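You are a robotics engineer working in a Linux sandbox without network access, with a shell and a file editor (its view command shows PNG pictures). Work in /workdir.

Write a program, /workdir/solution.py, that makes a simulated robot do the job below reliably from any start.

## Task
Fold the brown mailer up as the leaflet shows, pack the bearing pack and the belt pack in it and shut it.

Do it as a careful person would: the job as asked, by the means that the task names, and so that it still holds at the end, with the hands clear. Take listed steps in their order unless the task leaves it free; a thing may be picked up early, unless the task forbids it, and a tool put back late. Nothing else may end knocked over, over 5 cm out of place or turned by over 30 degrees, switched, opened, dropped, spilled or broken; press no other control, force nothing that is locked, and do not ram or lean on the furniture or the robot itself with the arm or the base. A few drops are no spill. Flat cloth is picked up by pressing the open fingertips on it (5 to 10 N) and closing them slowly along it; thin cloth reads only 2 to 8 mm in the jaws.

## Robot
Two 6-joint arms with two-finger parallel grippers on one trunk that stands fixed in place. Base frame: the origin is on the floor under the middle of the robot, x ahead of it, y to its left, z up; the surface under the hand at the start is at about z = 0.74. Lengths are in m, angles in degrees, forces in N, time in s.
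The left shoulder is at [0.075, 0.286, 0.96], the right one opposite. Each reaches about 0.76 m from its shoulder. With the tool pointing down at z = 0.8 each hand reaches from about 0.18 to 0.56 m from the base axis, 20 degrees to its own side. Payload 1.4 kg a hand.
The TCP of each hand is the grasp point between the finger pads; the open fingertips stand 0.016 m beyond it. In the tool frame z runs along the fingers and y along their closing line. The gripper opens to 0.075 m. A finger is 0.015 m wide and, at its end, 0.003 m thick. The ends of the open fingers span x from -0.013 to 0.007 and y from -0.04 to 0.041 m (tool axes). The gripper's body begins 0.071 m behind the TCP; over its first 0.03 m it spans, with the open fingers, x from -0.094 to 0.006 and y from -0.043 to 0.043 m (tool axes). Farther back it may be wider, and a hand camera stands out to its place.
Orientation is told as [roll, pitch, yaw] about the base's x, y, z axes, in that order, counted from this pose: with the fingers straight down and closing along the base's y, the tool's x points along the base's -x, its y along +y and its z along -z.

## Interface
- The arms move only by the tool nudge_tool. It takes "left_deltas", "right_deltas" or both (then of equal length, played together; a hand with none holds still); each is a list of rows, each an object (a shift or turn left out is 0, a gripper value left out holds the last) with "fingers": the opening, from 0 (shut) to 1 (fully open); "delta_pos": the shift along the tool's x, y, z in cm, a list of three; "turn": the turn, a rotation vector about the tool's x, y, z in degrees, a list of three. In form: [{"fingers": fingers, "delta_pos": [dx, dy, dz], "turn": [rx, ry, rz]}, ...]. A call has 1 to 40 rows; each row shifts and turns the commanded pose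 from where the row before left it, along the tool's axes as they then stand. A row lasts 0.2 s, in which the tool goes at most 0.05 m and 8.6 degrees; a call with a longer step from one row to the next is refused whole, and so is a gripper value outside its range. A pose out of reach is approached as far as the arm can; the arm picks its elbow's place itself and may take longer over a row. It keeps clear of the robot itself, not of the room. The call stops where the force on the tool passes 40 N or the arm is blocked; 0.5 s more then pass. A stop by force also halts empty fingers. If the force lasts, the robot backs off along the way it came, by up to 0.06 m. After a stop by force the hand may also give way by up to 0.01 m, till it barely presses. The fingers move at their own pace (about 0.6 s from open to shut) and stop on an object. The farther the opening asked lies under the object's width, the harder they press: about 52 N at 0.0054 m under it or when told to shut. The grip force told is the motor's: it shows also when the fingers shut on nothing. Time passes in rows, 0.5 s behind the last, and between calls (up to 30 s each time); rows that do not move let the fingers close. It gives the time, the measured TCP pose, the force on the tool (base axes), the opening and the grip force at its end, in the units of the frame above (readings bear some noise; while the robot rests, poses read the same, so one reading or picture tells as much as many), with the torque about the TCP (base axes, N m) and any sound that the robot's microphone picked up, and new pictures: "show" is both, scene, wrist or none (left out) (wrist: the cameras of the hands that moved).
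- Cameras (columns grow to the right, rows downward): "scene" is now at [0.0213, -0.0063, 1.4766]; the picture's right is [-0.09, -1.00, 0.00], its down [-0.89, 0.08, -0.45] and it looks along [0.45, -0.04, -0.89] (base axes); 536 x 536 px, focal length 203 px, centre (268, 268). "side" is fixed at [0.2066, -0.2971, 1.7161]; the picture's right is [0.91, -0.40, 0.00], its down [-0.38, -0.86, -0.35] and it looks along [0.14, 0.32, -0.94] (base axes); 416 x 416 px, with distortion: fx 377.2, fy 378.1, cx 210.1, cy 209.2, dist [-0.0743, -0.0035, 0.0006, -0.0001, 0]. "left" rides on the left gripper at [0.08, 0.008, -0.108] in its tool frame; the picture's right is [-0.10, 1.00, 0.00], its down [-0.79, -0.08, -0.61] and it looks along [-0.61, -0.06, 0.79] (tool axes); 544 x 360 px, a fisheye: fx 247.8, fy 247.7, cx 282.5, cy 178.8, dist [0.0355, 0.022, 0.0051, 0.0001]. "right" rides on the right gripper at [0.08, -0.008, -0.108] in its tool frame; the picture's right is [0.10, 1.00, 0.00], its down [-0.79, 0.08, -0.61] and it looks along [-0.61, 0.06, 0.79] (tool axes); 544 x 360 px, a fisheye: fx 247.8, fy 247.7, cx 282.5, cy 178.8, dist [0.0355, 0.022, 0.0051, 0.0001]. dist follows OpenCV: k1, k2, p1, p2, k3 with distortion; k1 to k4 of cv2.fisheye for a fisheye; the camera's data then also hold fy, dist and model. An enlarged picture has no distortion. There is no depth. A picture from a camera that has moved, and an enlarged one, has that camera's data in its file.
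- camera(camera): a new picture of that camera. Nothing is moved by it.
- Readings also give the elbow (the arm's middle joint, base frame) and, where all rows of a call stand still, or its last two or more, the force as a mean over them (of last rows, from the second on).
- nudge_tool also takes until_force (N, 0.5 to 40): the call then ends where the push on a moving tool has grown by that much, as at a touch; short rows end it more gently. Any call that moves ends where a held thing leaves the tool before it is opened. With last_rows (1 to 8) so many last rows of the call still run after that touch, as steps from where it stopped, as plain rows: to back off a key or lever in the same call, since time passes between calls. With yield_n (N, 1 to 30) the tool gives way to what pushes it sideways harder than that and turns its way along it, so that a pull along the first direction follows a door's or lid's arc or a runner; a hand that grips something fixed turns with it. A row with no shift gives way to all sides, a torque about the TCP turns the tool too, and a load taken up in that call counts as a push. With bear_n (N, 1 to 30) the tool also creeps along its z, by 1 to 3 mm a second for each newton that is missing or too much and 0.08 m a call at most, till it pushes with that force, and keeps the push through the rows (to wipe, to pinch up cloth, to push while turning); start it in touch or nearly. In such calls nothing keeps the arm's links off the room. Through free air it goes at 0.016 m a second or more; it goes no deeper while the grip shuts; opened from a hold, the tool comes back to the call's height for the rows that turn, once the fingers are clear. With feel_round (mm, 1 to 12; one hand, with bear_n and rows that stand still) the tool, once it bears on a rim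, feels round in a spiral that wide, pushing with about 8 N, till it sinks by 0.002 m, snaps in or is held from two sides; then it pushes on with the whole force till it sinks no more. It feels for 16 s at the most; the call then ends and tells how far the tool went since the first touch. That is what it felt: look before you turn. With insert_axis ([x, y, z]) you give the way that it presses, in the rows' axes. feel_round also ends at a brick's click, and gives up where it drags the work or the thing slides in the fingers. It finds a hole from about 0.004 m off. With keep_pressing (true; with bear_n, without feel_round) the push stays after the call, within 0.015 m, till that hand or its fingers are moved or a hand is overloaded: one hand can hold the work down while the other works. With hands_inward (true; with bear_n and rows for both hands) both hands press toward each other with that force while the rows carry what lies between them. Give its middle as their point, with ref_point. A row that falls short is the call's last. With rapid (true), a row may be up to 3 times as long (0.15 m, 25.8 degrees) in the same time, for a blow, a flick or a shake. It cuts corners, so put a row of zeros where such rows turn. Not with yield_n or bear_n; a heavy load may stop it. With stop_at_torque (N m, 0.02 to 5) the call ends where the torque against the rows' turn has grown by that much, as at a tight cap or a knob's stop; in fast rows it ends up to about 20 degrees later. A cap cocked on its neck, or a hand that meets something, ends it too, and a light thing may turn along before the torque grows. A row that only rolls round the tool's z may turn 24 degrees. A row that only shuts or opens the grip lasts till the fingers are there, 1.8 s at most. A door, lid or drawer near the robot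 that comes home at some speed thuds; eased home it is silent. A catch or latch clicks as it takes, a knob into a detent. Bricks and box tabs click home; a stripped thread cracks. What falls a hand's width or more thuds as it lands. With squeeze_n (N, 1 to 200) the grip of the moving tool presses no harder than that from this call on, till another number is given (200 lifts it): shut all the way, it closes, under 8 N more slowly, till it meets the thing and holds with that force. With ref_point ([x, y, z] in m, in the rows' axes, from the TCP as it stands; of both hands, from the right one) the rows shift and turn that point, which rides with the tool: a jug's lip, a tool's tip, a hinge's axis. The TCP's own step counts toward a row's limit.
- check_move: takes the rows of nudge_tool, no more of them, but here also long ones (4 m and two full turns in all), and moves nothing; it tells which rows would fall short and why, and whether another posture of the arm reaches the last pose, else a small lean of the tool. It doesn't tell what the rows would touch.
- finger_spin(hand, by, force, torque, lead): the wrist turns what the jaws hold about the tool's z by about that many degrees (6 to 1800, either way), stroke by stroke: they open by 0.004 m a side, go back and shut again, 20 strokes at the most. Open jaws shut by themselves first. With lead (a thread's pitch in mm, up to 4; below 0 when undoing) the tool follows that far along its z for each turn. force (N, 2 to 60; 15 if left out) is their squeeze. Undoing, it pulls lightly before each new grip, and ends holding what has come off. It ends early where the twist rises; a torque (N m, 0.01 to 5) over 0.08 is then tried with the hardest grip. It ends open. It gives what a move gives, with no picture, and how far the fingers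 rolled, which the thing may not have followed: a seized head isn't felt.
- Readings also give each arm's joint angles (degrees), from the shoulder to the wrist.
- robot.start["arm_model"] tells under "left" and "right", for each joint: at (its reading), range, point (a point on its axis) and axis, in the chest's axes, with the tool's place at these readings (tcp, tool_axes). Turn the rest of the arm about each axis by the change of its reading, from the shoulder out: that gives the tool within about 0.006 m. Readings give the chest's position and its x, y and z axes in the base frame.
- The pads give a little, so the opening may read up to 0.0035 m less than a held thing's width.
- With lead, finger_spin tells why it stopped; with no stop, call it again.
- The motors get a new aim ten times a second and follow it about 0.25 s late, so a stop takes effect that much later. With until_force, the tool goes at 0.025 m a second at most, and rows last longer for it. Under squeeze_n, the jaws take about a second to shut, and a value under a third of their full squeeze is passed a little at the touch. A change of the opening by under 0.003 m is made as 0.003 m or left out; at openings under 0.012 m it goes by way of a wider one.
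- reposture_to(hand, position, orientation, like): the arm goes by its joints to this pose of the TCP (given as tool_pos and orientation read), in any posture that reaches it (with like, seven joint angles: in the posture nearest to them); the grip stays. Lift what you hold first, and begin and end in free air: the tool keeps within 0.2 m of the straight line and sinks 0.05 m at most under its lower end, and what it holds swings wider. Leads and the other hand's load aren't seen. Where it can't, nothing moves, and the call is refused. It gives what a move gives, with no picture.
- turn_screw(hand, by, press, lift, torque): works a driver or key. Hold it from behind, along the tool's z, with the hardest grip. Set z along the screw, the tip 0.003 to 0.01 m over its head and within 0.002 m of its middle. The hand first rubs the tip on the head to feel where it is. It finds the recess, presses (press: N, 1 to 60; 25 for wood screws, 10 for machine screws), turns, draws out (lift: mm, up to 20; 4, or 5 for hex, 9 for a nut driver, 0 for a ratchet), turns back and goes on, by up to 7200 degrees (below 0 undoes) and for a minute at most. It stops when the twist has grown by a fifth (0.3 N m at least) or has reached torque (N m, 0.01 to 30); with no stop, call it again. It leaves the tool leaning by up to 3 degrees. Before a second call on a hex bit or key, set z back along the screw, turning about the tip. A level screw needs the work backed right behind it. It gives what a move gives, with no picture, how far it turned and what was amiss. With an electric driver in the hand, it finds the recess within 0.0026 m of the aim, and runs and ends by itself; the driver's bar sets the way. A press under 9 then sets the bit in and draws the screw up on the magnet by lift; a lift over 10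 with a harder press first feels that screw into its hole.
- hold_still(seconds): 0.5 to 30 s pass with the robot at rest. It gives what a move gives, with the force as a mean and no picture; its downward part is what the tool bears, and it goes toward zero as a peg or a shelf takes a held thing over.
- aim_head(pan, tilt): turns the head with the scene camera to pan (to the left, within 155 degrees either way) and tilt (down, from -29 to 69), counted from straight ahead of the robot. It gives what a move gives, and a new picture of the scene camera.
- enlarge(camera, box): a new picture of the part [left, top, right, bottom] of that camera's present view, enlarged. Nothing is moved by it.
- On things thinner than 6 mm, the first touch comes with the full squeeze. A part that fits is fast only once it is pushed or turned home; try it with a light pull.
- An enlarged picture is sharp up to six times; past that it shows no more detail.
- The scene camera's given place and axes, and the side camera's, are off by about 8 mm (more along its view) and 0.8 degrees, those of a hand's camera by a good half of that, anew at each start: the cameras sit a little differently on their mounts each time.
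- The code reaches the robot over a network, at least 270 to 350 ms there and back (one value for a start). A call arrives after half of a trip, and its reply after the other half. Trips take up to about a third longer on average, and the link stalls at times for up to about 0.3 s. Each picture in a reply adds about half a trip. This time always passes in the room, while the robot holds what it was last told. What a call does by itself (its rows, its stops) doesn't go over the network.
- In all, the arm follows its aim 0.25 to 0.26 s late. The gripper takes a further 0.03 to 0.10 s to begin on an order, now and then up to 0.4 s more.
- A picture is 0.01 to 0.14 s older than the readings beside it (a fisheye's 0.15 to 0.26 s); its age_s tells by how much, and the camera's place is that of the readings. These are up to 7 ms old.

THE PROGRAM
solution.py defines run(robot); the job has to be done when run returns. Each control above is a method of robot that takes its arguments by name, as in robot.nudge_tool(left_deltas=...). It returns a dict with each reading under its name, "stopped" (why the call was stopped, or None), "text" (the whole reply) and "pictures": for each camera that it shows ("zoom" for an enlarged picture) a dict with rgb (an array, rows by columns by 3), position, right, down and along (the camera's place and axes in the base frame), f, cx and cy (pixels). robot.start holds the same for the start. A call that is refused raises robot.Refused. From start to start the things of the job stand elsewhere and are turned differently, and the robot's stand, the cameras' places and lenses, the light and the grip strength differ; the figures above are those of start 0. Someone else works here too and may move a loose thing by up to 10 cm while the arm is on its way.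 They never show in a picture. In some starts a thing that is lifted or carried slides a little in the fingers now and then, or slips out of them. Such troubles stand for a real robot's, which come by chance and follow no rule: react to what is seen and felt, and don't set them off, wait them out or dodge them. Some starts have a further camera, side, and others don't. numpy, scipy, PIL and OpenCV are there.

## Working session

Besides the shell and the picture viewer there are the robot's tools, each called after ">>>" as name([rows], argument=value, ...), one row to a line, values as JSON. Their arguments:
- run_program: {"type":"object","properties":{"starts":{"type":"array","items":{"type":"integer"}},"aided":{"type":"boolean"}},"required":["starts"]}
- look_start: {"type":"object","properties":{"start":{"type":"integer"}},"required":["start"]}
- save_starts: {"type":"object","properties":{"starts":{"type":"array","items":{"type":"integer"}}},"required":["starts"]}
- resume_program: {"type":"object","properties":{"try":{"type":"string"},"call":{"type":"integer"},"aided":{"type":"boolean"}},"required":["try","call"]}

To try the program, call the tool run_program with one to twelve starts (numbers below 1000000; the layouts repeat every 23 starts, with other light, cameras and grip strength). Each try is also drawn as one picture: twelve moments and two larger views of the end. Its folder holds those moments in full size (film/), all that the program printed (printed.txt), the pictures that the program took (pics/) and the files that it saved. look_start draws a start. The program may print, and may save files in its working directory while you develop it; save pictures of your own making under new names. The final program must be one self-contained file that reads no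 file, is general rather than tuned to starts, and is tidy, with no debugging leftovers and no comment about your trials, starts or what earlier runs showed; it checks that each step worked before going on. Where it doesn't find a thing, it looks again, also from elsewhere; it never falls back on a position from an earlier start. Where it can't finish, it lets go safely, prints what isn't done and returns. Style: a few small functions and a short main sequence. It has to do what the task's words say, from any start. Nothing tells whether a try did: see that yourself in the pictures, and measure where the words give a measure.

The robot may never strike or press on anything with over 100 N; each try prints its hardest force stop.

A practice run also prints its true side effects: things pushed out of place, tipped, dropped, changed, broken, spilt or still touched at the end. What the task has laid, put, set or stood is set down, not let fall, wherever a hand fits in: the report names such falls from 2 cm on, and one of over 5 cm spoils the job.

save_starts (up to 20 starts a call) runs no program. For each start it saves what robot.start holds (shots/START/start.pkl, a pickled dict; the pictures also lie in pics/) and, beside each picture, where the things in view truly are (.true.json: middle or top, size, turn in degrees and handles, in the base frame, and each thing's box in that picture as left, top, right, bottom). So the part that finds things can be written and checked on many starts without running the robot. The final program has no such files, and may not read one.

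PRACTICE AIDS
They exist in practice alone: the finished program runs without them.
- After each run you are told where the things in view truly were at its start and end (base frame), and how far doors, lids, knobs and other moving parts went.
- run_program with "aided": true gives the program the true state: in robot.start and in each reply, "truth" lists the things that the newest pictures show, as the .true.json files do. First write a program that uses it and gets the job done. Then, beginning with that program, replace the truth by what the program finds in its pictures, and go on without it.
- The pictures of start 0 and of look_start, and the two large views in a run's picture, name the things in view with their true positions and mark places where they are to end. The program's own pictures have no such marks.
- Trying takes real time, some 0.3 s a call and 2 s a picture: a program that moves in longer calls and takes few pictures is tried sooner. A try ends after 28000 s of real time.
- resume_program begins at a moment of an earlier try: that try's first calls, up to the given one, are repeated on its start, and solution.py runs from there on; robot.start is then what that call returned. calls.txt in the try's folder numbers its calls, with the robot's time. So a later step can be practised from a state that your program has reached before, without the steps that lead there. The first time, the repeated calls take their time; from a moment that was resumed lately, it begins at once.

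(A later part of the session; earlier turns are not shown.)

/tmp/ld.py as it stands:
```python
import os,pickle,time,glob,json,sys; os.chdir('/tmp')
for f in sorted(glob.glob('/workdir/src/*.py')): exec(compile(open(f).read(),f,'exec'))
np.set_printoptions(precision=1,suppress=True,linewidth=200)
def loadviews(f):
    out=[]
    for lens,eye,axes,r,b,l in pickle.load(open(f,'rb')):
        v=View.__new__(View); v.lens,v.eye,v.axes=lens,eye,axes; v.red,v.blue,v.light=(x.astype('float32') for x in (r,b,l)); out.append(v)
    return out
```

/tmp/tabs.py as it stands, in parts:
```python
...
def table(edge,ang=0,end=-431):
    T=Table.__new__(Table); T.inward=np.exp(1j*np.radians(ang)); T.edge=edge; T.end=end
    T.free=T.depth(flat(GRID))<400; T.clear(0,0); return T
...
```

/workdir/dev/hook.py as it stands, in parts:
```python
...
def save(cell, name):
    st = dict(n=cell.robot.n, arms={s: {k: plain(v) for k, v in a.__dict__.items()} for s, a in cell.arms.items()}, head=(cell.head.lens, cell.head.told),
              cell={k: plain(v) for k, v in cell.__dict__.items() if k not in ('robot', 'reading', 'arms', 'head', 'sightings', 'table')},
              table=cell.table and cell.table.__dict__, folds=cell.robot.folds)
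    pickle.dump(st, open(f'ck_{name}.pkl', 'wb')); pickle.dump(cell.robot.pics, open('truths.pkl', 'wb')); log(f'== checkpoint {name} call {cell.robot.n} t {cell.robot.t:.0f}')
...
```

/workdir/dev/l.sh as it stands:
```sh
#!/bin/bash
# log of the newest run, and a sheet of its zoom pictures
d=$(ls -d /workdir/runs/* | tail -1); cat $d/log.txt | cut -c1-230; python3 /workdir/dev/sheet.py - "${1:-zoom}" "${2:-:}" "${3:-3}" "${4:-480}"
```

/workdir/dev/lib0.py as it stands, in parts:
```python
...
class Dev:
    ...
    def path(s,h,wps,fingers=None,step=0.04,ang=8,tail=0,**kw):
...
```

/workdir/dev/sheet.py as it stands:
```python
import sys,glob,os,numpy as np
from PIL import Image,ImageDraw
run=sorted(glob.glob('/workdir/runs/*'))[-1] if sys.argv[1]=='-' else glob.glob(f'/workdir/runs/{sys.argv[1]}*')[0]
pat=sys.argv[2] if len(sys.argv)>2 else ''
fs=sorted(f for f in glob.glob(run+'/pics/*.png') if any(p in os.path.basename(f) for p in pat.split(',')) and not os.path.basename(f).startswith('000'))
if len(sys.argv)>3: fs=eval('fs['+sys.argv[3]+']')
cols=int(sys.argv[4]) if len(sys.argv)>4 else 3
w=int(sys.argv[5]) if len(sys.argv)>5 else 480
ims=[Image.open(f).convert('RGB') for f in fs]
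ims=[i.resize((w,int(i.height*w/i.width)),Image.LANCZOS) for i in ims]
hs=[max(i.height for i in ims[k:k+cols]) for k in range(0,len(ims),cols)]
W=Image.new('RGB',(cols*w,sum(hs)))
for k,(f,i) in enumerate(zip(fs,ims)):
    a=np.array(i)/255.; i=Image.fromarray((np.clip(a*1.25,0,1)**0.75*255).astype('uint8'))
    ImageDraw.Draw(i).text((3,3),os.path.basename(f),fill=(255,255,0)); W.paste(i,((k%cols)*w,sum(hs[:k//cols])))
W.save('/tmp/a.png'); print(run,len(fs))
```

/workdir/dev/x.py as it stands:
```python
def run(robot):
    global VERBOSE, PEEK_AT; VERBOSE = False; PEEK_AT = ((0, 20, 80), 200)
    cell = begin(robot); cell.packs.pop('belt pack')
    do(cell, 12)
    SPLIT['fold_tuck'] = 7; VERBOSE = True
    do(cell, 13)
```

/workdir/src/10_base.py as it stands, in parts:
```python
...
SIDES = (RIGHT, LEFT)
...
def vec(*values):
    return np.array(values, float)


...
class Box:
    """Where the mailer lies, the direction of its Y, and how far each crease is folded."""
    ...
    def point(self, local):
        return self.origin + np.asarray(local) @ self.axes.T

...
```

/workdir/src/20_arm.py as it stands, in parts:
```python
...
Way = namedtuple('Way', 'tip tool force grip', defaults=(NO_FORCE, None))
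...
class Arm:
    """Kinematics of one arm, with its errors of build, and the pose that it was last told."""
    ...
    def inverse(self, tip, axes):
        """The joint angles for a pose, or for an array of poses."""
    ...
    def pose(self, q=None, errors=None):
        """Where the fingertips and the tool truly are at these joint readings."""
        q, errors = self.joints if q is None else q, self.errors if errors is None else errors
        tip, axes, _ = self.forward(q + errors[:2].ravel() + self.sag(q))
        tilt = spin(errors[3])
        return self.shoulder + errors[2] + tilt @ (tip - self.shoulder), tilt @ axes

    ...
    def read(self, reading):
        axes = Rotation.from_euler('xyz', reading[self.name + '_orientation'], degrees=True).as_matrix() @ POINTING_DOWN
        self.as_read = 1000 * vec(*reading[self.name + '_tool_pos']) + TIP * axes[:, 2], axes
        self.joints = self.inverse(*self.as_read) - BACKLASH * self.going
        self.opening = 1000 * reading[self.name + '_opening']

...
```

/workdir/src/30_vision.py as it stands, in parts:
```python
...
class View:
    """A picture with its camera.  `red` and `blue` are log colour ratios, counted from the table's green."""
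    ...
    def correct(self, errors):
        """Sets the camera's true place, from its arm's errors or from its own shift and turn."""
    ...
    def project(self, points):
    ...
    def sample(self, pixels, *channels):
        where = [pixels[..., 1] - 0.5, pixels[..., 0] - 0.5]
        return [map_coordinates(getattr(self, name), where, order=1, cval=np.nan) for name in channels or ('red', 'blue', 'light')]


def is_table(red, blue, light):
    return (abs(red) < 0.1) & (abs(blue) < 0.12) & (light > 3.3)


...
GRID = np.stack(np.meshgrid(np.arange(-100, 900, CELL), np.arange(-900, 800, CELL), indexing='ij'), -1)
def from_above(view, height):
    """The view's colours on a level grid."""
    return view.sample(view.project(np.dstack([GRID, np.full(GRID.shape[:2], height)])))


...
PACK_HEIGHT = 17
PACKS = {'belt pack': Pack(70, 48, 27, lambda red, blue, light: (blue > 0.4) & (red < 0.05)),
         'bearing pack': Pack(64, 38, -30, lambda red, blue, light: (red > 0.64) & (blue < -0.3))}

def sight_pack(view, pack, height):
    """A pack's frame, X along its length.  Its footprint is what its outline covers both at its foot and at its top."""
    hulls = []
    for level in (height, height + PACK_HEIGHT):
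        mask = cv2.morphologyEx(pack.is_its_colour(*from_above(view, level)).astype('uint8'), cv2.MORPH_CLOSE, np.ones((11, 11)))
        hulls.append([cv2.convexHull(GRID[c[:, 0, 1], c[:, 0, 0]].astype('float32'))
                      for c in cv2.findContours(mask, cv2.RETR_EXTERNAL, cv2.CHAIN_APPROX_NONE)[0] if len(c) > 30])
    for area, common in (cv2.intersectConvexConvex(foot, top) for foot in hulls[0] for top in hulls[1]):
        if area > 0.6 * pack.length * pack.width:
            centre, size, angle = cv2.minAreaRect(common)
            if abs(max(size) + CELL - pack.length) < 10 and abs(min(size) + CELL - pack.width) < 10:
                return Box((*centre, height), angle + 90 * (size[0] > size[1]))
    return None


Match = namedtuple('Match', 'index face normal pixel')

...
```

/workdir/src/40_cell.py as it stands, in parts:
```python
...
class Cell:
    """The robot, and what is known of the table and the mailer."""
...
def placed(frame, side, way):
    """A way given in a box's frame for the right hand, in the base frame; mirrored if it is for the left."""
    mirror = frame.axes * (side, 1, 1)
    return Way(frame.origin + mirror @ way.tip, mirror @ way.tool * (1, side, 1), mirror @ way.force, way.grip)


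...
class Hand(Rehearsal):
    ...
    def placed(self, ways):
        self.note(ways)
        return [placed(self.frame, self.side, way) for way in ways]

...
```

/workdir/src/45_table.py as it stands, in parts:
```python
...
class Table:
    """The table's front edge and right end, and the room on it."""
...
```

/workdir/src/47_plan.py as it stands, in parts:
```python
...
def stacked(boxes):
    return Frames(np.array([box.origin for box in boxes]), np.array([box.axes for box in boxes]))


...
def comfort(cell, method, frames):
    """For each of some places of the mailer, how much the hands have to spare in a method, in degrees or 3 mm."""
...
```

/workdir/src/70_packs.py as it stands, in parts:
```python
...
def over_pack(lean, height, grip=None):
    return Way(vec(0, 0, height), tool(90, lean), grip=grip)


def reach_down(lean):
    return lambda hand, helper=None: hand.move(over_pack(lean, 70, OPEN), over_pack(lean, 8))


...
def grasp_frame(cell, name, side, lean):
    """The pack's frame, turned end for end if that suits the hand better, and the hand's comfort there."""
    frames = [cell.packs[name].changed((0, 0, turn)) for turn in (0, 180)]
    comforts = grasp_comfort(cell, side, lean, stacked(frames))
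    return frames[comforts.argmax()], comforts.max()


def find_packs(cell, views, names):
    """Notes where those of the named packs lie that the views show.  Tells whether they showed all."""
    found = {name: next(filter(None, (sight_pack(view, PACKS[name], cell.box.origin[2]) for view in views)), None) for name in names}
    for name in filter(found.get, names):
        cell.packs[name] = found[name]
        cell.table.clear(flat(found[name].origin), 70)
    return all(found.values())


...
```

>>> resume_program(try="068_start0", call=295, aided=true)

```text
start 0: the program crashed; ended at 781 s after 16 calls; force stops 0; side effects: none; picture: runs/069_start0/film.png
truly, at the start (base frame, m): brown mailer middle [0.391, -0.078, 0.741], turned -73.0 degrees; bearing pack middle [0.341, 0.198, 0.748], turned -30.0 degrees; brown mailer inside top [0.395, -0.077, 0.743], turned -73.0 degrees; belt pack middle [0.318, -0.303, 0.748], turned -83.0 degrees; brown mailer right front ear middle [0.347, -0.205, 0.741], turned to -0.0 degrees (shut 90.0, open 0.0); brown mailer left front ear middle [0.283, 0.001, 0.741], turned to -0.0 degrees (shut 90.0, open 0.0); brown mailer left inner wall middle [0.337, 0.095, 0.741], turned to 0.0 degrees (shut 90.0, open 0.0); brown mailer left wall top middle [0.347, 0.065, 0.741], turned to 0.0 degrees (shut 90.0, open 0.0); brown mailer right outer wall middle [0.426, -0.19, 0.741], turned to -0.0 degrees (shut 90.0, open 0.0); brown mailer right wall top middle [0.436, -0.221, 0.741], turned to 0.0 degrees (shut 90.0, open 0.0); brown mailer left outer wall middle [0.356, 0.034, 0.741], turned to -0.0 degrees (shut 90.0, open 0.0); brown mailer front wall middle [0.314, -0.102, 0.741], turned to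 0.0 degrees (shut 90.0, open 0.0); brown mailer right inner wall middle [0.445, -0.252, 0.741], turned to 0.0 degrees (shut 90.0, open 0.0); brown mailer left back ear middle [0.436, 0.049, 0.741], turned to 0.0 degrees (shut 90.0, open 0.0); brown mailer right back ear middle [0.5, -0.157, 0.741], turned to 0.0 degrees (shut 90.0, open 0.0); brown mailer back wall middle [0.469, -0.054, 0.741], turned to -0.0 degrees (shut 90.0, open 0.0)
truly, at the end (base frame, m): brown mailer middle [0.381, 0.044, 0.741], turned -91.0 degrees; bearing pack middle [0.29, 0.36, 0.748], turned 85.0 degrees; brown mailer inside top [0.385, 0.044, 0.743], turned -91.0 degrees; belt pack middle [0.379, 0.014, 0.751], turned -4.0 degrees; silicone sock middle [0.323, 0.498, 0.75], turned -90.0 degrees; brown mailer left wall top middle [0.383, 0.129, 0.8], turned to 80.8 degrees (shut 90.0, open 0.0); brown mailer left outer wall middle [0.383, 0.133, 0.771], turned to 89.6 degrees (shut 90.0, open 0.0); brown mailer left inner wall middle [0.383, 0.125, 0.772], turned to 98.4 degrees (shut 90.0, open 0.0); brown mailer left lid wing middle [0.436, 0.141, 0.851], turned to 0.0 degrees (shut 90.0, open 0.0); scrap tray middle [0.563, 0.368, 0.751], turned -90.0 degrees; brown mailer front wall middle [0.329, 0.045, 0.77], turned to 90.9 degrees (shut 90.0, open 0.0); brown mailer right lid wing middle [0.431, -0.055, 0.851], turned to 0.2 degrees (shut 90.0, open 0.0); brown mailer right wall top middle [0.379, -0.041, 0.8], turned to 80.6 degrees (shut 90.0, open 0.0); brown mailer lid middle [0.434, 0.043, 0.85], turned to 1.3 degrees (shut 90.0, open 0.0); brown mailer right outer wall middle [0.379, -0.044, 0.771], turned to 89.6 degrees (shut 90.0, open 0.0); brown mailer back wall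 middle [0.434, 0.043, 0.771], turned to 89.5 degrees (shut 90.0, open 0.0)
truly, parts that move: brown mailer right front ear turns from 90 (shut) to 0 (open) degrees: -0 at the start, -0 to 89.5 on the way, 89.5 at the end; brown mailer left front ear turns from 90 (shut) to 0 (open) degrees: -0 at the start, -0 to -0 on the way, -0 at the end; brown mailer left inner wall turns from 90 (shut) to 0 (open) degrees: 0 at the start, 0 to 98.4 on the way, 98.4 at the end; brown mailer left wall top turns from 90 (shut) to 0 (open) degrees: 0 at the start, 0 to 80.8 on the way, 80.8 at the end; brown mailer right outer wall turns from 90 (shut) to 0 (open) degrees: -0 at the start, -0 to 89.6 on the way, 89.6 at the end; brown mailer right wall top turns from 90 (shut) to 0 (open) degrees: 0 at the start, 0 to 80.6 on the way, 80.6 at the end; brown mailer left outer wall turns from 90 (shut) to 0 (open) degrees: -0 at the start, -0 to 89.6 on the way, 89.6 at the end; brown mailer front wall turns from 90 (shut) to 0 (open) degrees: 0 at the start, 0 to 91.2 on the way, 90.9 at the end
Traceback (most recent call last):
  File "solution.py", line 1689, in run
    do(cell, 12)
    ~~^^^^^^^^^^
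  File "solution.py", line 1668, in do
    ok = JOBS[i].do(cell, JOBS[i:]); save(cell, f'j{i}')
  File "solution.py", line 1532, in stow
    pick_up(cell, name, side, PACKING_LEAN)
    ~~~~~~~^^^^^^^^^^^^^^^^^^^^^^^^^^^^^^^^
  File "solution.py", line 1452, in pick_up
    hand.fly(over_pack(lean, 70, OPEN))
    ~~~~~~~~^^^^^^^^^^^^^^^^^^^^^^^^^^^
  File "solution.py", line 757, in fly
    self.cell.fly({self.side: self.placed(ways)})
    ~~~~~~~~~~~~~^^^^^^^^^^^^^^^^^^^^^^^^^^^^^^^^
  File "solution.py", line 634, in fly
    self.check_reach(side, ways)
    ~~~~~~~~~~~~~~~~^^^^^^^^^^^^
  File "solution.py", line 620, in check_reach
    raise Failed(f'the {self.arms[side].name} hand cannot reach its work')
<run_path>.Failed: the left hand cannot reach its work
```

```bash
cd /workdir && cat runs/069*/log.txt; python3 dev/sheet.py - "" -7: 4 400
```

```text
  [296] TRUE [0.381, 0.044, 0.741] -1.0 tilt 0 front=91 frontER=90 innerL=98 innerR=99 outerL=90 outerR=90 rimL=81 rimR=81
  bearing pack share 0.03
  [297] TRUE lid=1
  [300] TRUE back=90
-- bearing pack reach_berths -1 19
  [311] TRUE back=90
/workdir/runs/069_start0 5
```

View /tmp/a.png

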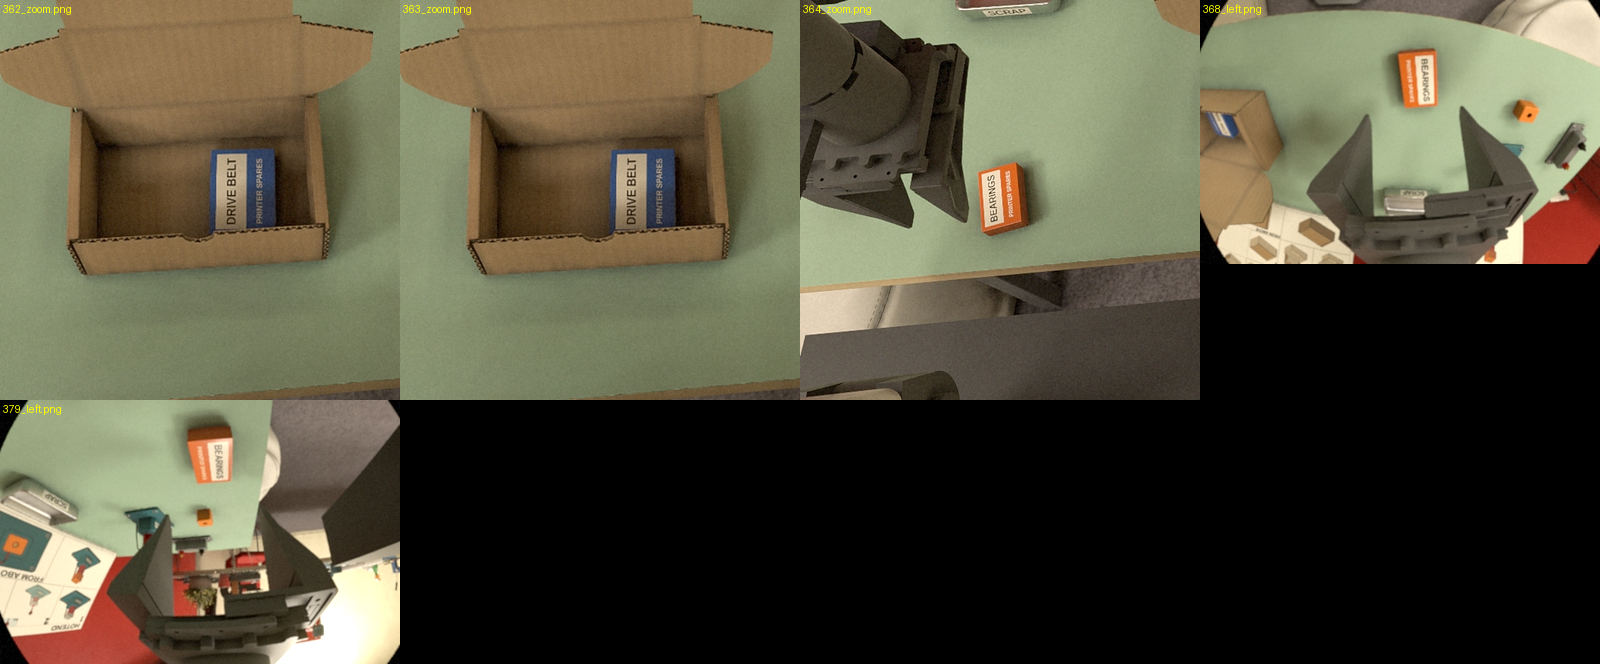

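```bash
cd /workdir && cat > /tmp/t.py <<'EOF'
exec(open('/tmp/ld.py').read())
from PIL import Image
def unplain(o): return Way(*o[1]) if o[0] == 'Way' else Box(*o[1:]) if o[0] == 'Box' else {k: unplain(v) for k, v in o[1].items()} if o[0] == 'dict' else o[1]
def loadcell(run,ck):
    st=pickle.load(open(glob.glob(f'/workdir/runs/{run}*')[-1]+f'/ck_{ck}.pkl','rb')); cell=Cell.__new__(Cell); cell.arms={s:Arm(s) for s in SIDES}
    for s in SIDES: cell.arms[s].__dict__.update({k: unplain(v) for k, v in st['arms'][s].items()})
    cell.__dict__.update({k: unplain(v) for k, v in st['cell'].items()})
    if st['table']: cell.table = Table.__new__(Table); cell.table.__dict__.update(st['table'])
    return cell
def loadpic(f):
    j=json.load(open(f[:-4]+'.json')); j['rgb']=np.array(Image.open(f).convert('RGB')); return j
EOF
cp /tmp/t.py dev/ld2.py; cp /tmp/ld.py dev/ld.py; sed -n '1,62p' src/30_vision.py; cat runs/069*/pics/379_left.json; tail -12 runs/069*/calls.txt | cut -c1-150
```

```text
# ---------------------------------------------------------------- pictures

class View:
    """A picture with its camera.  `red` and `blue` are log colour ratios, counted from the table's green."""

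    def __init__(self, picture, arm=None):
        self.lens = {key: picture.get(key) for key in ('f', 'fy', 'cx', 'cy', 'dist', 'model')}
        self.told = 1000 * vec(*picture['position']), np.c_[picture['right'], picture['down'], picture['along']]
        self.arm, self.joints, self.hand = arm, arm and arm.joints, arm and arm.as_read
        self.eye, self.axes = self.told
        logs = np.log(cv2.GaussianBlur(picture['rgb'].astype('float32'), (0, 0), 0.7) + 4)
        self.light, red, blue = logs[..., 1], logs[..., 0] - logs[..., 1], logs[..., 2] - logs[..., 1]
        green = (self.light > 3.7) & (red < 0.08) & (red > -0.3) & (blue < -0.08) & (blue > -0.5)
        table = (np.median(red[green]), np.median(blue[green])) if green.sum() > 500 else (-0.1, -0.3)
        self.red, self.blue = red - table[0], blue - table[1]

    def correct(self, errors):
        """Sets the camera's true place, from its arm's errors or from its own shift and turn."""
        eye, axes = self.told
        if self.arm:
            (told_tip, told_tool), (tip, true_tool) = self.hand, self.arm.pose(self.joints, errors)
            eye = tip + true_tool @ ((eye - told_tip) @ told_tool + errors[4])
            self.eye, self.axes = eye, true_tool @ spin(errors[5]) @ told_tool.T @ axes
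        else:
            self.eye, self.axes = eye + errors[0], spin(errors[1]) @ axes
        return self

    def project(self, points):
        x, y, z = np.moveaxis((points - self.eye) @ self.axes, -1, 0)
        lens = self.lens
        if lens['model'] == 'fisheye':
            radius = np.hypot(x, y) + 1e-9
            angle = np.arctan2(radius, z)
            scale = angle * np.polyval([*lens['dist'][::-1], 1], angle ** 2) / radius
        else:
            scale = 1 / np.maximum(z, 1)
        return np.stack([lens['cx'] + lens['f'] * x * scale, lens['cy'] + (lens['fy'] or lens['f']) * y * scale], -1)

    def sample(self, pixels, *channels):
        where = [pixels[..., 1] - 0.5, pixels[..., 0] - 0.5]
        return [map_coordinates(getattr(self, name), where, order=1, cval=np.nan) for name in channels or ('red', 'blue', 'light')]


def is_table(red, blue, light):
    return (abs(red) < 0.1) & (abs(blue) < 0.12) & (light > 3.3)


def is_card(red, blue, light):
    return (red > 0.29) & (red < 0.62) & (blue < -0.06) & (blue > -0.42) & (light > 3.2)


CELL = 3
GRID = np.stack(np.meshgrid(np.arange(-100, 900, CELL), np.arange(-900, 800, CELL), indexing='ij'), -1)


def from_above(view, height):
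    """The view's colours on a level grid."""
    return view.sample(view.project(np.dstack([GRID, np.full(GRID.shape[:2], height)])))


def search_mailer(view, box, turn=180):
    """The place and heading at which the mailer, folded like `box`, fits the picture best, and the share of it that does."""
{"position": [0.2688, 0.2278, 0.8713], "right": [-0.9766, 0.2014, 0.0753], "down": [0.1357, 0.3055, 0.9424], "along": [0.1668, 0.9306, -0.3257], "f": 247.8, "cx": 282.5, "cy": 178.8, "fy": 247.7, "dist": [0.0355, 0.022, 0.0051, 0.0001], "model": "fisheye", "age_s": 0.162}300 754.7 s camera
301 757.8 s nudge_tool
302 759.8 s nudge_tool
303 761.3 s nudge_tool
304 764.7 s nudge_tool
305 766.0 s nudge_tool
306 768.3 s nudge_tool
307 770.9 s nudge_tool
308 772.8 s nudge_tool
309 776.3 s nudge_tool
310 780.0 s nudge_tool
311 780.6 s camera
```

```bash
cd /workdir && cat > /tmp/t.py <<'EOF'
exec(open('/workdir/dev/ld2.py').read())
cell=loadcell('068','j11')
f=glob.glob('/workdir/runs/069*/pics/379_left.png')[0]
v=View(loadpic(f)); b=sight_pack(v,PACKS['bearing pack'],740); print(b and (b.origin,b.heading))
print(v.project(vec(290,360,757)))
for h in (175,180,185,-5):
  cell.packs['bearing pack']=Box((290,360,740),h); print(h,grasp_frame(cell,'bearing pack',-1,33)[1],grasp_frame(cell,'bearing pack',-1,33)[0].heading)
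  fr=stacked([cell.packs['bearing pack']]); print(comfort(cell,Method(reach_down(33),-1),fr), cell.arms[-1].inverse(*placed(cell.packs['bearing pack'],-1,over_pack(33,70))[:2]))
EOF
python3 /tmp/t.py
```

```text
None
[278.6  85.4]
175 13.75421372223362 175
[13.8] [  0.5   1.8 142.2  33.1 122.9  84.7]
180 15.166666666666666 180
[15.2] [  0.6   3.8 140.1  36.5 123.   90.7]
185 13.422947055804542 185
[15.7] [  0.5   5.8 137.9  39.9 122.8  96.6]
-5 13.75421372223362 175
[-9.1] [ -27.4   15.9  126.4   56.9   62.6 -127.1]
```

```bash
cd /workdir && cat > /tmp/t.py <<'EOF'
exec(open('/workdir/dev/ld2.py').read())
cell=loadcell('068','j11')
f=glob.glob('/workdir/runs/069*/pics/379_left.png')[0]
a=cell.arms[-1]; pic=loadpic(f)
cam=np.c_[pic['right'],pic['down'],pic['along']]; mount=np.c_[[-0.10,1,0],[-0.79,-0.08,-0.61],[-0.61,-0.06,0.79]]
U,_,Vt=np.linalg.svd(cam@mount.T); T=U@Vt; tcp=1000*vec(*pic['position'])-T@vec(80,8,-108)
a.as_read=(tcp+16*T[:,2],T); a.joints=a.inverse(*a.as_read)
v=View(pic,a).correct(a.errors); print(a.pose()[0], v.project(vec(290,360,757)))
pack=PACKS['bearing pack']; hulls=[]
for level in (740,757):
    mask = cv2.morphologyEx(pack.is_its_colour(*from_above(v, level)).astype('uint8'), cv2.MORPH_CLOSE, np.ones((11, 11)))
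    hulls.append([cv2.convexHull(GRID[c[:, 0, 1], c[:, 0, 0]].astype('float32')) for c in cv2.findContours(mask, cv2.RETR_EXTERNAL, cv2.CHAIN_APPROX_NONE)[0] if len(c) > 30])
for area, common in (cv2.intersectConvexConvex(foot, top) for foot in hulls[0] for top in hulls[1]):
    if area>0: print(round(area), np.round(np.r_[cv2.minAreaRect(common)[0],cv2.minAreaRect(common)[1],cv2.minAreaRect(common)[2]]))
EOF
python3 /tmp/t.py
```

```text
[292.8 358.1 812.3] [291.8  90.2]
1665 [882. 480.  60.  33.  90.]
103 [456. 759.  21.   6.  48.]
354 [326. 496.  18.  21.   0.]
1291 [301. 352.  64.  29.  66.]
```

```bash
cd /workdir && cat >> /tmp/t.py <<'EOF'
r,b,l=v.red,v.blue,v.light
for p in ((275,80),(300,80),(297,100),(312,80),(314,100),(290,50),(230,100),(60,230),(20,200)): print(p,[round(float(c[p[1],p[0]]),2) for c in (r,b,l)])
img=pic['rgb'][20:130,230:350]; m=pack.is_its_colour(r,b,l)[20:130,230:350]
Image.fromarray(np.hstack([img,np.dstack([m*255]*3).astype('uint8')])).resize((960,440),Image.NEAREST).save('/tmp/a.png')
EOF
python3 /tmp/t.py
```

```text
[292.8 358.1 812.3] [291.8  90.2]
1665 [882. 480.  60.  33.  90.]
103 [456. 759.  21.   6.  48.]
354 [326. 496.  18.  21.   0.]
1291 [301. 352.  64.  29.  66.]
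(275, 80) [0.48, -0.01, 4.95]
(300, 80) [0.21, 0.13, 5.08]
(297, 100) [0.22, 0.09, 4.85]
(312, 80) [0.62, -0.05, 4.68]
(314, 100) [0.5, -0.06, 4.68]
(290, 50) [0.95, -0.78, 3.47]
(230, 100) [-0.01, -0.01, 4.98]
(60, 230) [0.2, 0.1, 5.28]
(20, 200) [0.7, -0.51, 4.34]
```

View /tmp/a.png

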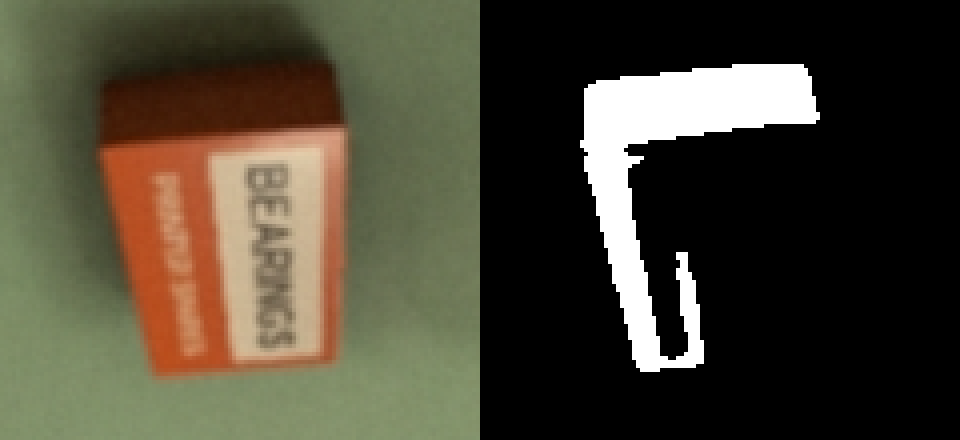

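```bash
cd /workdir && python3 - <<'EOF'
p='src/30_vision.py'; s=open(p).read()
a=s.index('def sight_pack'); b=s.index("Match = namedtuple")
s=s[:a]+'''def pack_outlines(view, pack, level):
    """Outlines on a level of what has a pack's colour: by itself, and with the pale label and glare next to it."""
    red, blue, light = from_above(view, level)
    own = pack.is_its_colour(red, blue, light).astype('uint8')
    pale = (blue + 0.3 * red > 0.1) & (light > view.table_light - 0.45) & (cv2.dilate(own, np.ones((23, 23))) > 0)
    masks = [cv2.morphologyEx(mask, cv2.MORPH_CLOSE, np.ones((size, size))) for mask, size in ((own, 11), (own | pale, 3))]
    return [[cv2.convexHull(GRID[c[:, 0, 1], c[:, 0, 0]].astype('float32'))
             for c in cv2.findContours(mask, cv2.RETR_EXTERNAL, cv2.CHAIN_APPROX_NONE)[0] if len(c) > 30] for mask in masks]


def sight_pack(view, pack, height):
    """A pack's frame, X along its length.  Its footprint is what its outline covers both at its foot and at its top."""
    best, least = None, 16
    for feet, tops in zip(pack_outlines(view, pack, height), pack_outlines(view, pack, height + PACK_HEIGHT)):
        for area, common in (cv2.intersectConvexConvex(foot, top) for foot in feet for top in tops):
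            if area > 0.6 * pack.length * pack.width:
                centre, size, angle = cv2.minAreaRect(common)
                misfit = abs(max(size) + 2 - pack.length) + abs(min(size) + 2 - pack.width) + 25 * (1 - area / np.prod(size))
                if misfit < least and np.hypot(centre[0] - 60, abs(centre[1]) - 300) < 720:
                    best, least = Box((*centre, height), angle + 90 * (size[0] > size[1])), misfit
    return best


'''+s[b:]
s=s.replace("""        table = (np.median(red[green]), np.median(blue[green])) if green.sum() > 500 else (-0.1, -0.3)
        self.red, self.blue = red - table[0], blue - table[1]""","""        table = [np.median(part[green]) for part in (red, blue, self.light)] if green.sum() > 500 else (-0.1, -0.3, 4.8)
        self.red, self.blue, self.table_light = red - table[0], blue - table[1], table[2]""")
open(p,'w').write(s)
EOF
ls shots | head -40 | tr '\n' ' '; ls shots/1/pics; cat > dev/pk.py <<'EOF'
exec(open('/workdir/dev/ld2.py').read())
tot=hit=0
for f in sorted(glob.glob('/workdir/shots/*/pics/*.png')):
    if 'side' in f or not os.path.exists(f[:-4]+'.true.json'): continue
    t=json.load(open(f[:-4]+'.true.json')); t={e['name']:e for e in (t['things'] if isinstance(t,dict) else t)}
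    v=View(loadpic(f)); out=[]
    for n,pk in PACKS.items():
        b=sight_pack(v,pk,740); e=t.get(n); tot+=bool(e); hit+=bool(e and b)
        if b and not e: out.append(f'FALSE? {n} {b.origin.round()}')
        if b and e:
            d=np.linalg.norm(b.origin[:2]-1000*vec(*e['centre'][:2])); da=(b.heading-90-e['yaw']+90)%180-90
            if d>35 or abs(da)>8: out.append(f'{n} d={d:.0f} da={da:.0f}')
        if e and not b: out.append('miss '+n[:4])
    if out: print(f.split('shots/')[1],out)
print(hit,tot)
EOF
python3 dev/pk.py
```

```text
0 1 10 11 12 13 14 15 16 17 18 19 2 20 21 22 3 4 5 6 7 8 9 000_left.json
000_left.png
000_left.true.json
000_right.json
000_right.png
000_right.true.json
000_scene.json
000_scene.png
000_scene.true.json
000_side.json
000_side.png
000_side.true.json
0/pics/000_scene.png ['miss belt']
1/pics/000_scene.png ['miss belt', 'miss bear']
10/pics/000_right.png ['bearing pack d=36 da=1']
10/pics/000_scene.png ['miss belt', 'miss bear']
11/pics/000_left.png ['miss belt']
11/pics/000_right.png ['miss bear']
11/pics/000_scene.png ['miss belt']
12/pics/000_left.png ['miss belt']
12/pics/000_right.png ['miss bear']
12/pics/000_scene.png ['miss belt']
13/pics/000_left.png ['miss belt', 'miss bear']
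13/pics/000_right.png ['miss bear']
13/pics/000_scene.png ['belt pack d=26 da=77']
14/pics/000_left.png ['miss belt', 'miss bear']
14/pics/000_right.png ['miss bear']
14/pics/000_scene.png ['miss belt']
15/pics/000_left.png ['miss belt']
15/pics/000_scene.png ['miss bear']
16/pics/000_left.png ['miss belt', 'miss bear']
16/pics/000_right.png ['miss bear']
16/pics/000_scene.png ['miss bear']
17/pics/000_left.png ['miss belt']
17/pics/000_right.png ['miss belt', 'miss bear']
17/pics/000_scene.png ['miss belt', 'miss bear']
18/pics/000_left.png ['belt pack d=64 da=-2']
18/pics/000_right.png ['miss bear']
18/pics/000_scene.png ['miss belt']
19/pics/000_left.png ['belt pack d=30 da=11', 'miss bear']
19/pics/000_right.png ['miss belt']
19/pics/000_scene.png ['miss belt', 'miss bear']
2/pics/000_left.png ['belt pack d=46 da=5']
2/pics/000_right.png ['miss belt', 'miss bear']
2/pics/000_scene.png ['miss belt', 'miss bear']
20/pics/000_left.png ['miss belt']
20/pics/000_right.png ['bearing pack d=43 da=-1']
20/pics/000_scene.png ['miss bear']
21/pics/000_left.png ['miss bear']
21/pics/000_scene.png ['miss belt']
22/pics/000_left.png ['miss belt', 'miss bear']
22/pics/000_right.png ['miss bear']
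22/pics/000_scene.png ['miss belt', 'miss bear']
3/pics/000_left.png ['miss bear']
3/pics/000_right.png ['miss bear']
3/pics/000_scene.png ['belt pack d=23 da=18', 'miss bear']
4/pics/000_left.png ['miss belt']
4/pics/000_right.png ['bearing pack d=45 da=0']
5/pics/000_left.png ['belt pack d=58 da=-1']
5/pics/000_right.png ['miss bear']
5/pics/000_scene.png ['miss belt', 'miss bear']
6/pics/000_left.png ['miss belt']
6/pics/000_right.png ['miss belt', 'miss bear']
6/pics/000_scene.png ['miss belt']
7/pics/000_right.png ['miss bear']
7/pics/000_scene.png ['miss belt', 'miss bear']
8/pics/000_left.png ['bearing pack d=397 da=60']
8/pics/000_scene.png ['miss bear']
9/pics/000_left.png ['belt pack d=37 da=1']
9/pics/000_scene.png ['miss belt', 'miss bear']
73 138
```

```bash
cd /workdir && python3 - <<'EOF'
p='src/30_vision.py'; s=open(p).read()
a=s.index('def sight_pack'); b=s.index("Match = namedtuple")
s=s[:a]+'''def sight_pack(views, pack, height):
    """The frame of what is most like a pack on the table, X along its length.  Its footprint is what its outline
    covers both at its foot and at its top."""
    best, least = None, 22
    ring = np.array([(x * (pack.length / 2 + 25), y * (pack.width / 2 + 25), 0) for x in (-1, -0.5, 0, 0.5, 1) for y in (-1, 1)])
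    for view in views:
        for feet, tops in zip(pack_outlines(view, pack, height), pack_outlines(view, pack, height + PACK_HEIGHT)):
            for area, common in (cv2.intersectConvexConvex(foot, top) for foot in feet for top in tops):
                if area > 0.6 * pack.length * pack.width:
                    centre, size, angle = cv2.minAreaRect(common)
                    frame = Box((*centre, height), angle + 90 * (size[0] > size[1]))
                    misfit = (abs(max(size) + 2 - pack.length) + abs(min(size) + 2 - pack.width) + 25 * (1 - area / np.prod(size))
                              + np.linalg.norm(frame.origin - view.eye) / view.lens['f'] * 3)
                    if misfit < least and is_table(*view.sample(view.project(frame.point(ring)))).mean() > 0.25:
                        best, least = frame, misfit
    return best


'''+s[b:]
open(p,'w').write(s)
p='src/70_packs.py'; s=open(p).read()
s=s.replace("next(filter(None, (sight_pack(view, PACKS[name], cell.box.origin[2]) for view in views)), None)","sight_pack(views, PACKS[name], cell.box.origin[2])")
open(p,'w').write(s)
EOF
sed -i 's/sight_pack(v,pk,740)/sight_pack([v],pk,740)/; s/^        if e and not b.*$//' dev/pk.py; python3 dev/pk.py; sed -i 's/^pack=PACKS.*$/b=sight_pack([v],PACKS["bearing pack"],740); print(b.origin,b.heading); sys.exit()/' /tmp/t.py; python3 /tmp/t.py
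```

```text
10/pics/000_right.png ['bearing pack d=36 da=1']
18/pics/000_left.png ['belt pack d=64 da=-2']
2/pics/000_left.png ['belt pack d=46 da=5']
4/pics/000_right.png ['bearing pack d=45 da=0']
5/pics/000_left.png ['belt pack d=58 da=-1']
9/pics/000_left.png ['belt pack d=37 da=1']
55 138
[292.8 358.1 812.3] [291.8  90.2]
[290.9 355.7 740. ] 175.2363510131836
```

```bash
cd /workdir && python3 dev/mk.py dev/x.py 068 j11
```

```text
resume 068_start0 call 295
dry run: worst margin 14 ('left', array([-319., -103.,   44.])) lowest body [39, 'left', array([-319., -103.,    3.])]
```

>>> resume_program(try="068_start0", call=295, aided=true)

```text
start 0: the program crashed; ended at 852 s after 48 calls; force stops 0; side effects: none; picture: runs/070_start0/film.png
truly, at the start (base frame, m): brown mailer middle [0.391, -0.078, 0.741], turned -73.0 degrees; bearing pack middle [0.341, 0.198, 0.748], turned -30.0 degrees; brown mailer inside top [0.395, -0.077, 0.743], turned -73.0 degrees; belt pack middle [0.318, -0.303, 0.748], turned -83.0 degrees; brown mailer right front ear middle [0.347, -0.205, 0.741], turned to -0.0 degrees (shut 90.0, open 0.0); brown mailer left front ear middle [0.283, 0.001, 0.741], turned to -0.0 degrees (shut 90.0, open 0.0); brown mailer left inner wall middle [0.337, 0.095, 0.741], turned to 0.0 degrees (shut 90.0, open 0.0); brown mailer left wall top middle [0.347, 0.065, 0.741], turned to 0.0 degrees (shut 90.0, open 0.0); brown mailer right outer wall middle [0.426, -0.19, 0.741], turned to -0.0 degrees (shut 90.0, open 0.0); brown mailer right wall top middle [0.436, -0.221, 0.741], turned to 0.0 degrees (shut 90.0, open 0.0); brown mailer left outer wall middle [0.356, 0.034, 0.741], turned to -0.0 degrees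 (shut 90.0, open 0.0); brown mailer front wall middle [0.314, -0.102, 0.741], turned to 0.0 degrees (shut 90.0, open 0.0); brown mailer right inner wall middle [0.445, -0.252, 0.741], turned to 0.0 degrees (shut 90.0, open 0.0); brown mailer left back ear middle [0.436, 0.049, 0.741], turned to 0.0 degrees (shut 90.0, open 0.0); brown mailer right back ear middle [0.5, -0.157, 0.741], turned to 0.0 degrees (shut 90.0, open 0.0); brown mailer back wall middle [0.469, -0.054, 0.741], turned to -0.0 degrees (shut 90.0, open 0.0)
truly, at the end (base frame, m): brown mailer middle [0.374, 0.037, 0.741], turned -93.0 degrees; bearing pack middle [0.377, 0.065, 0.751], turned -4.0 degrees; brown mailer inside top [0.378, 0.037, 0.743], turned -93.0 degrees; belt pack middle [0.372, 0.006, 0.751], turned -4.0 degrees; brown mailer left wall top middle [0.378, 0.122, 0.8], turned to 80.8 degrees (shut 90.0, open 0.0); brown mailer left lid wing middle [0.43, 0.132, 0.851], turned to 0.3 degrees (shut 90.0, open 0.0); silicone sock middle [0.323, 0.498, 0.75], turned -90.0 degrees; brown mailer left outer wall middle [0.378, 0.125, 0.771], turned to 89.6 degrees (shut 90.0, open 0.0); brown mailer left inner wall middle [0.378, 0.118, 0.772], turned to 98.4 degrees (shut 90.0, open 0.0); brown mailer right lid wing middle [0.421, -0.064, 0.851], turned to 0.2 degrees (shut 90.0, open 0.0); brown mailer right wall top middle [0.37, -0.048, 0.8], turned to 80.6 degrees (shut 90.0, open 0.0); brown mailer tuck flap middle [0.413, 0.035, 0.924], turned to 25.8 degrees (shut 90.0, open 0.0); brown mailer front wall middle [0.322, 0.039, 0.77], turned to 90.6 degrees (shut 90.0, open 0.0); brown mailer right outer wall middle [0.37, -0.052, 0.771], turned to 89.6 degrees (shut 90.0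, open 0.0); brown mailer right inner wall middle [0.371, -0.045, 0.772], turned to 98.6 degrees (shut 90.0, open 0.0); brown mailer lid middle [0.426, 0.034, 0.85], turned to 1.1 degrees (shut 90.0, open 0.0)
truly, parts that move: brown mailer right front ear turns from 90 (shut) to 0 (open) degrees: -0 at the start, -0 to 89.5 on the way, 89.5 at the end; brown mailer left front ear turns from 90 (shut) to 0 (open) degrees: -0 at the start, -0 to -0 on the way, -0 at the end; brown mailer left inner wall turns from 90 (shut) to 0 (open) degrees: 0 at the start, 0 to 98.4 on the way, 98.4 at the end; brown mailer left wall top turns from 90 (shut) to 0 (open) degrees: 0 at the start, 0 to 80.8 on the way, 80.8 at the end; brown mailer right outer wall turns from 90 (shut) to 0 (open) degrees: -0 at the start, -0 to 89.6 on the way, 89.6 at the end; brown mailer right wall top turns from 90 (shut) to 0 (open) degrees: 0 at the start, 0 to 80.6 on the way, 80.6 at the end; brown mailer left outer wall turns from 90 (shut) to 0 (open) degrees: -0 at the start, -0 to 89.6 on the way, 89.6 at the end; brown mailer front wall turns from 90 (shut) to 0 (open) degrees: 0 at the start, 0 to 90.9 on the way, 90.6 at the end
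Traceback (most recent call last):
  File "solution.py", line 1704, in run
    do(cell, 13)
    ~~^^^^^^^^^^
  File "solution.py", line 1682, in do
    if not ok and hasattr(cell.robot.r, 'nudge_tool'): raise Failed('not done: ' + JOBS[i].name)
                                                       ^^^^^^^^^^^^^^^^^^^^^^^^^^^^^^^^^^^^^^^^^
<run_path>.Failed: not done: fold the tuck flap
```

```bash
cd /workdir && dev/l.sh zoom -9: 3 450 | tail -36
```

```text
  [311] TRUE back=90
  [316] TRUE back=90
  seen [382.8  38.3 740.3] -1.8 
  [323] TRUE 
  seen [383.2  38.1 740.3] -1.7 
  [324] TRUE 
  bearing pack share 0.67
== checkpoint j12 call 324 t 806
-- fold the tuck flap fold_tuck 1 20
== checkpoint pre13 call 324 t 806
325 812s l aim [-150.   51.  109.] err [-1.5 -3.  -3.7] F [ 3. -8.  0.] o 60.4 
326 815s l aim [-54.  51. 109.] err [-1.3 -0.9  0.3] F [ 0. -2.  4.] o 2.0 g 52
327 817s l aim [-54.  51. 109.] err [-2.8  0.9 -0.2] F [-3.  2. 12.] o 2.0 g 52
  [328] TRUE [0.382, 0.044, 0.742] -1.0 tilt 0 back=90
  seen [383.5  37.9 740.3] -1.6 
329 822s r aim [160.  73. 189.] err [ 1.9 -0.9 -1.5] F [-0. -8. -1.] o 0.0 
330 826s r aim [ 30.  43. 197.] err [ 7.1  6.7 -3.9] F [-1. 11. -0.] o 0.0 
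330 826s l aim [-54.  51. 109.] err [-1.1  1.1  1.2] F [-3.  0.  3.] o 2.4 g 51
  [331] TRUE [0.381, 0.042, 0.742] -3.0 tilt 0 back=90 lid=2 tuck=9
332 829s r aim [ 30.  14. 166.] err [ 3.6 20.3 15.2] F [1. 7. 6.] o 0.0 
332 829s l aim [-54.  51. 109.] err [0.3 0.7 1.1] F [-1. -0.  4.] o 2.4 g 52
  [333] TRUE [0.38, 0.043, 0.742] -4.0 tilt 1 back=90 lid=4 tuck=38
334 832s r aim [ 30.  34. 128.] err [ 2.8 31.7 33.9] F [ 2. -5.  5.] o 0.0 
334 832s l aim [-54.  51. 109.] err [ 1.6 -1.1  1.5] F [-4.  6.  5.] o 2.0 g 52
  [335] TRUE [0.38, 0.042, 0.741] -3.0 tilt 0 back=90 lid=2 tuck=43
336 836s r aim [ 30.  19. 181.] err [-0.3  8.6  5.3] F [ 2. -5. -1.] o 0.0 
336 836s l aim [-54.  51. 109.] err [ 4.1 -4.6  1.4] F [-2. -2.  3.] o 2.0 g 51
  [337] TRUE [0.374, 0.038, 0.741] -3.0 tilt 0 back=90 lid=1 tuck=35
338 839s r aim [160.  26. 189.] err [ 0.4 -0.5  0. ] F [-1.  0. -3.] o 0.0 
338 839s l aim [-54.  51. 109.] err [ 4.3 -4.5  1.4] F [-1. -2.  4.] o 2.0 g 52
  [339] TRUE [0.374, 0.037, 0.742] -3.0 tilt 0 back=90 tuck=26
341 847s l aim [-145.   21.  109.] err [-0.9 -0.4 -0.8] F [ 1.  1. -4.] o 75.2 
  [343] TRUE [0.374, 0.037, 0.741] -3.0 tilt 0 
  seen [375.9  31.  740.3] -3.0 lid=-8 tuck=41
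== checkpoint j13 call 343 t 851
/workdir/runs/070_start0 9
```

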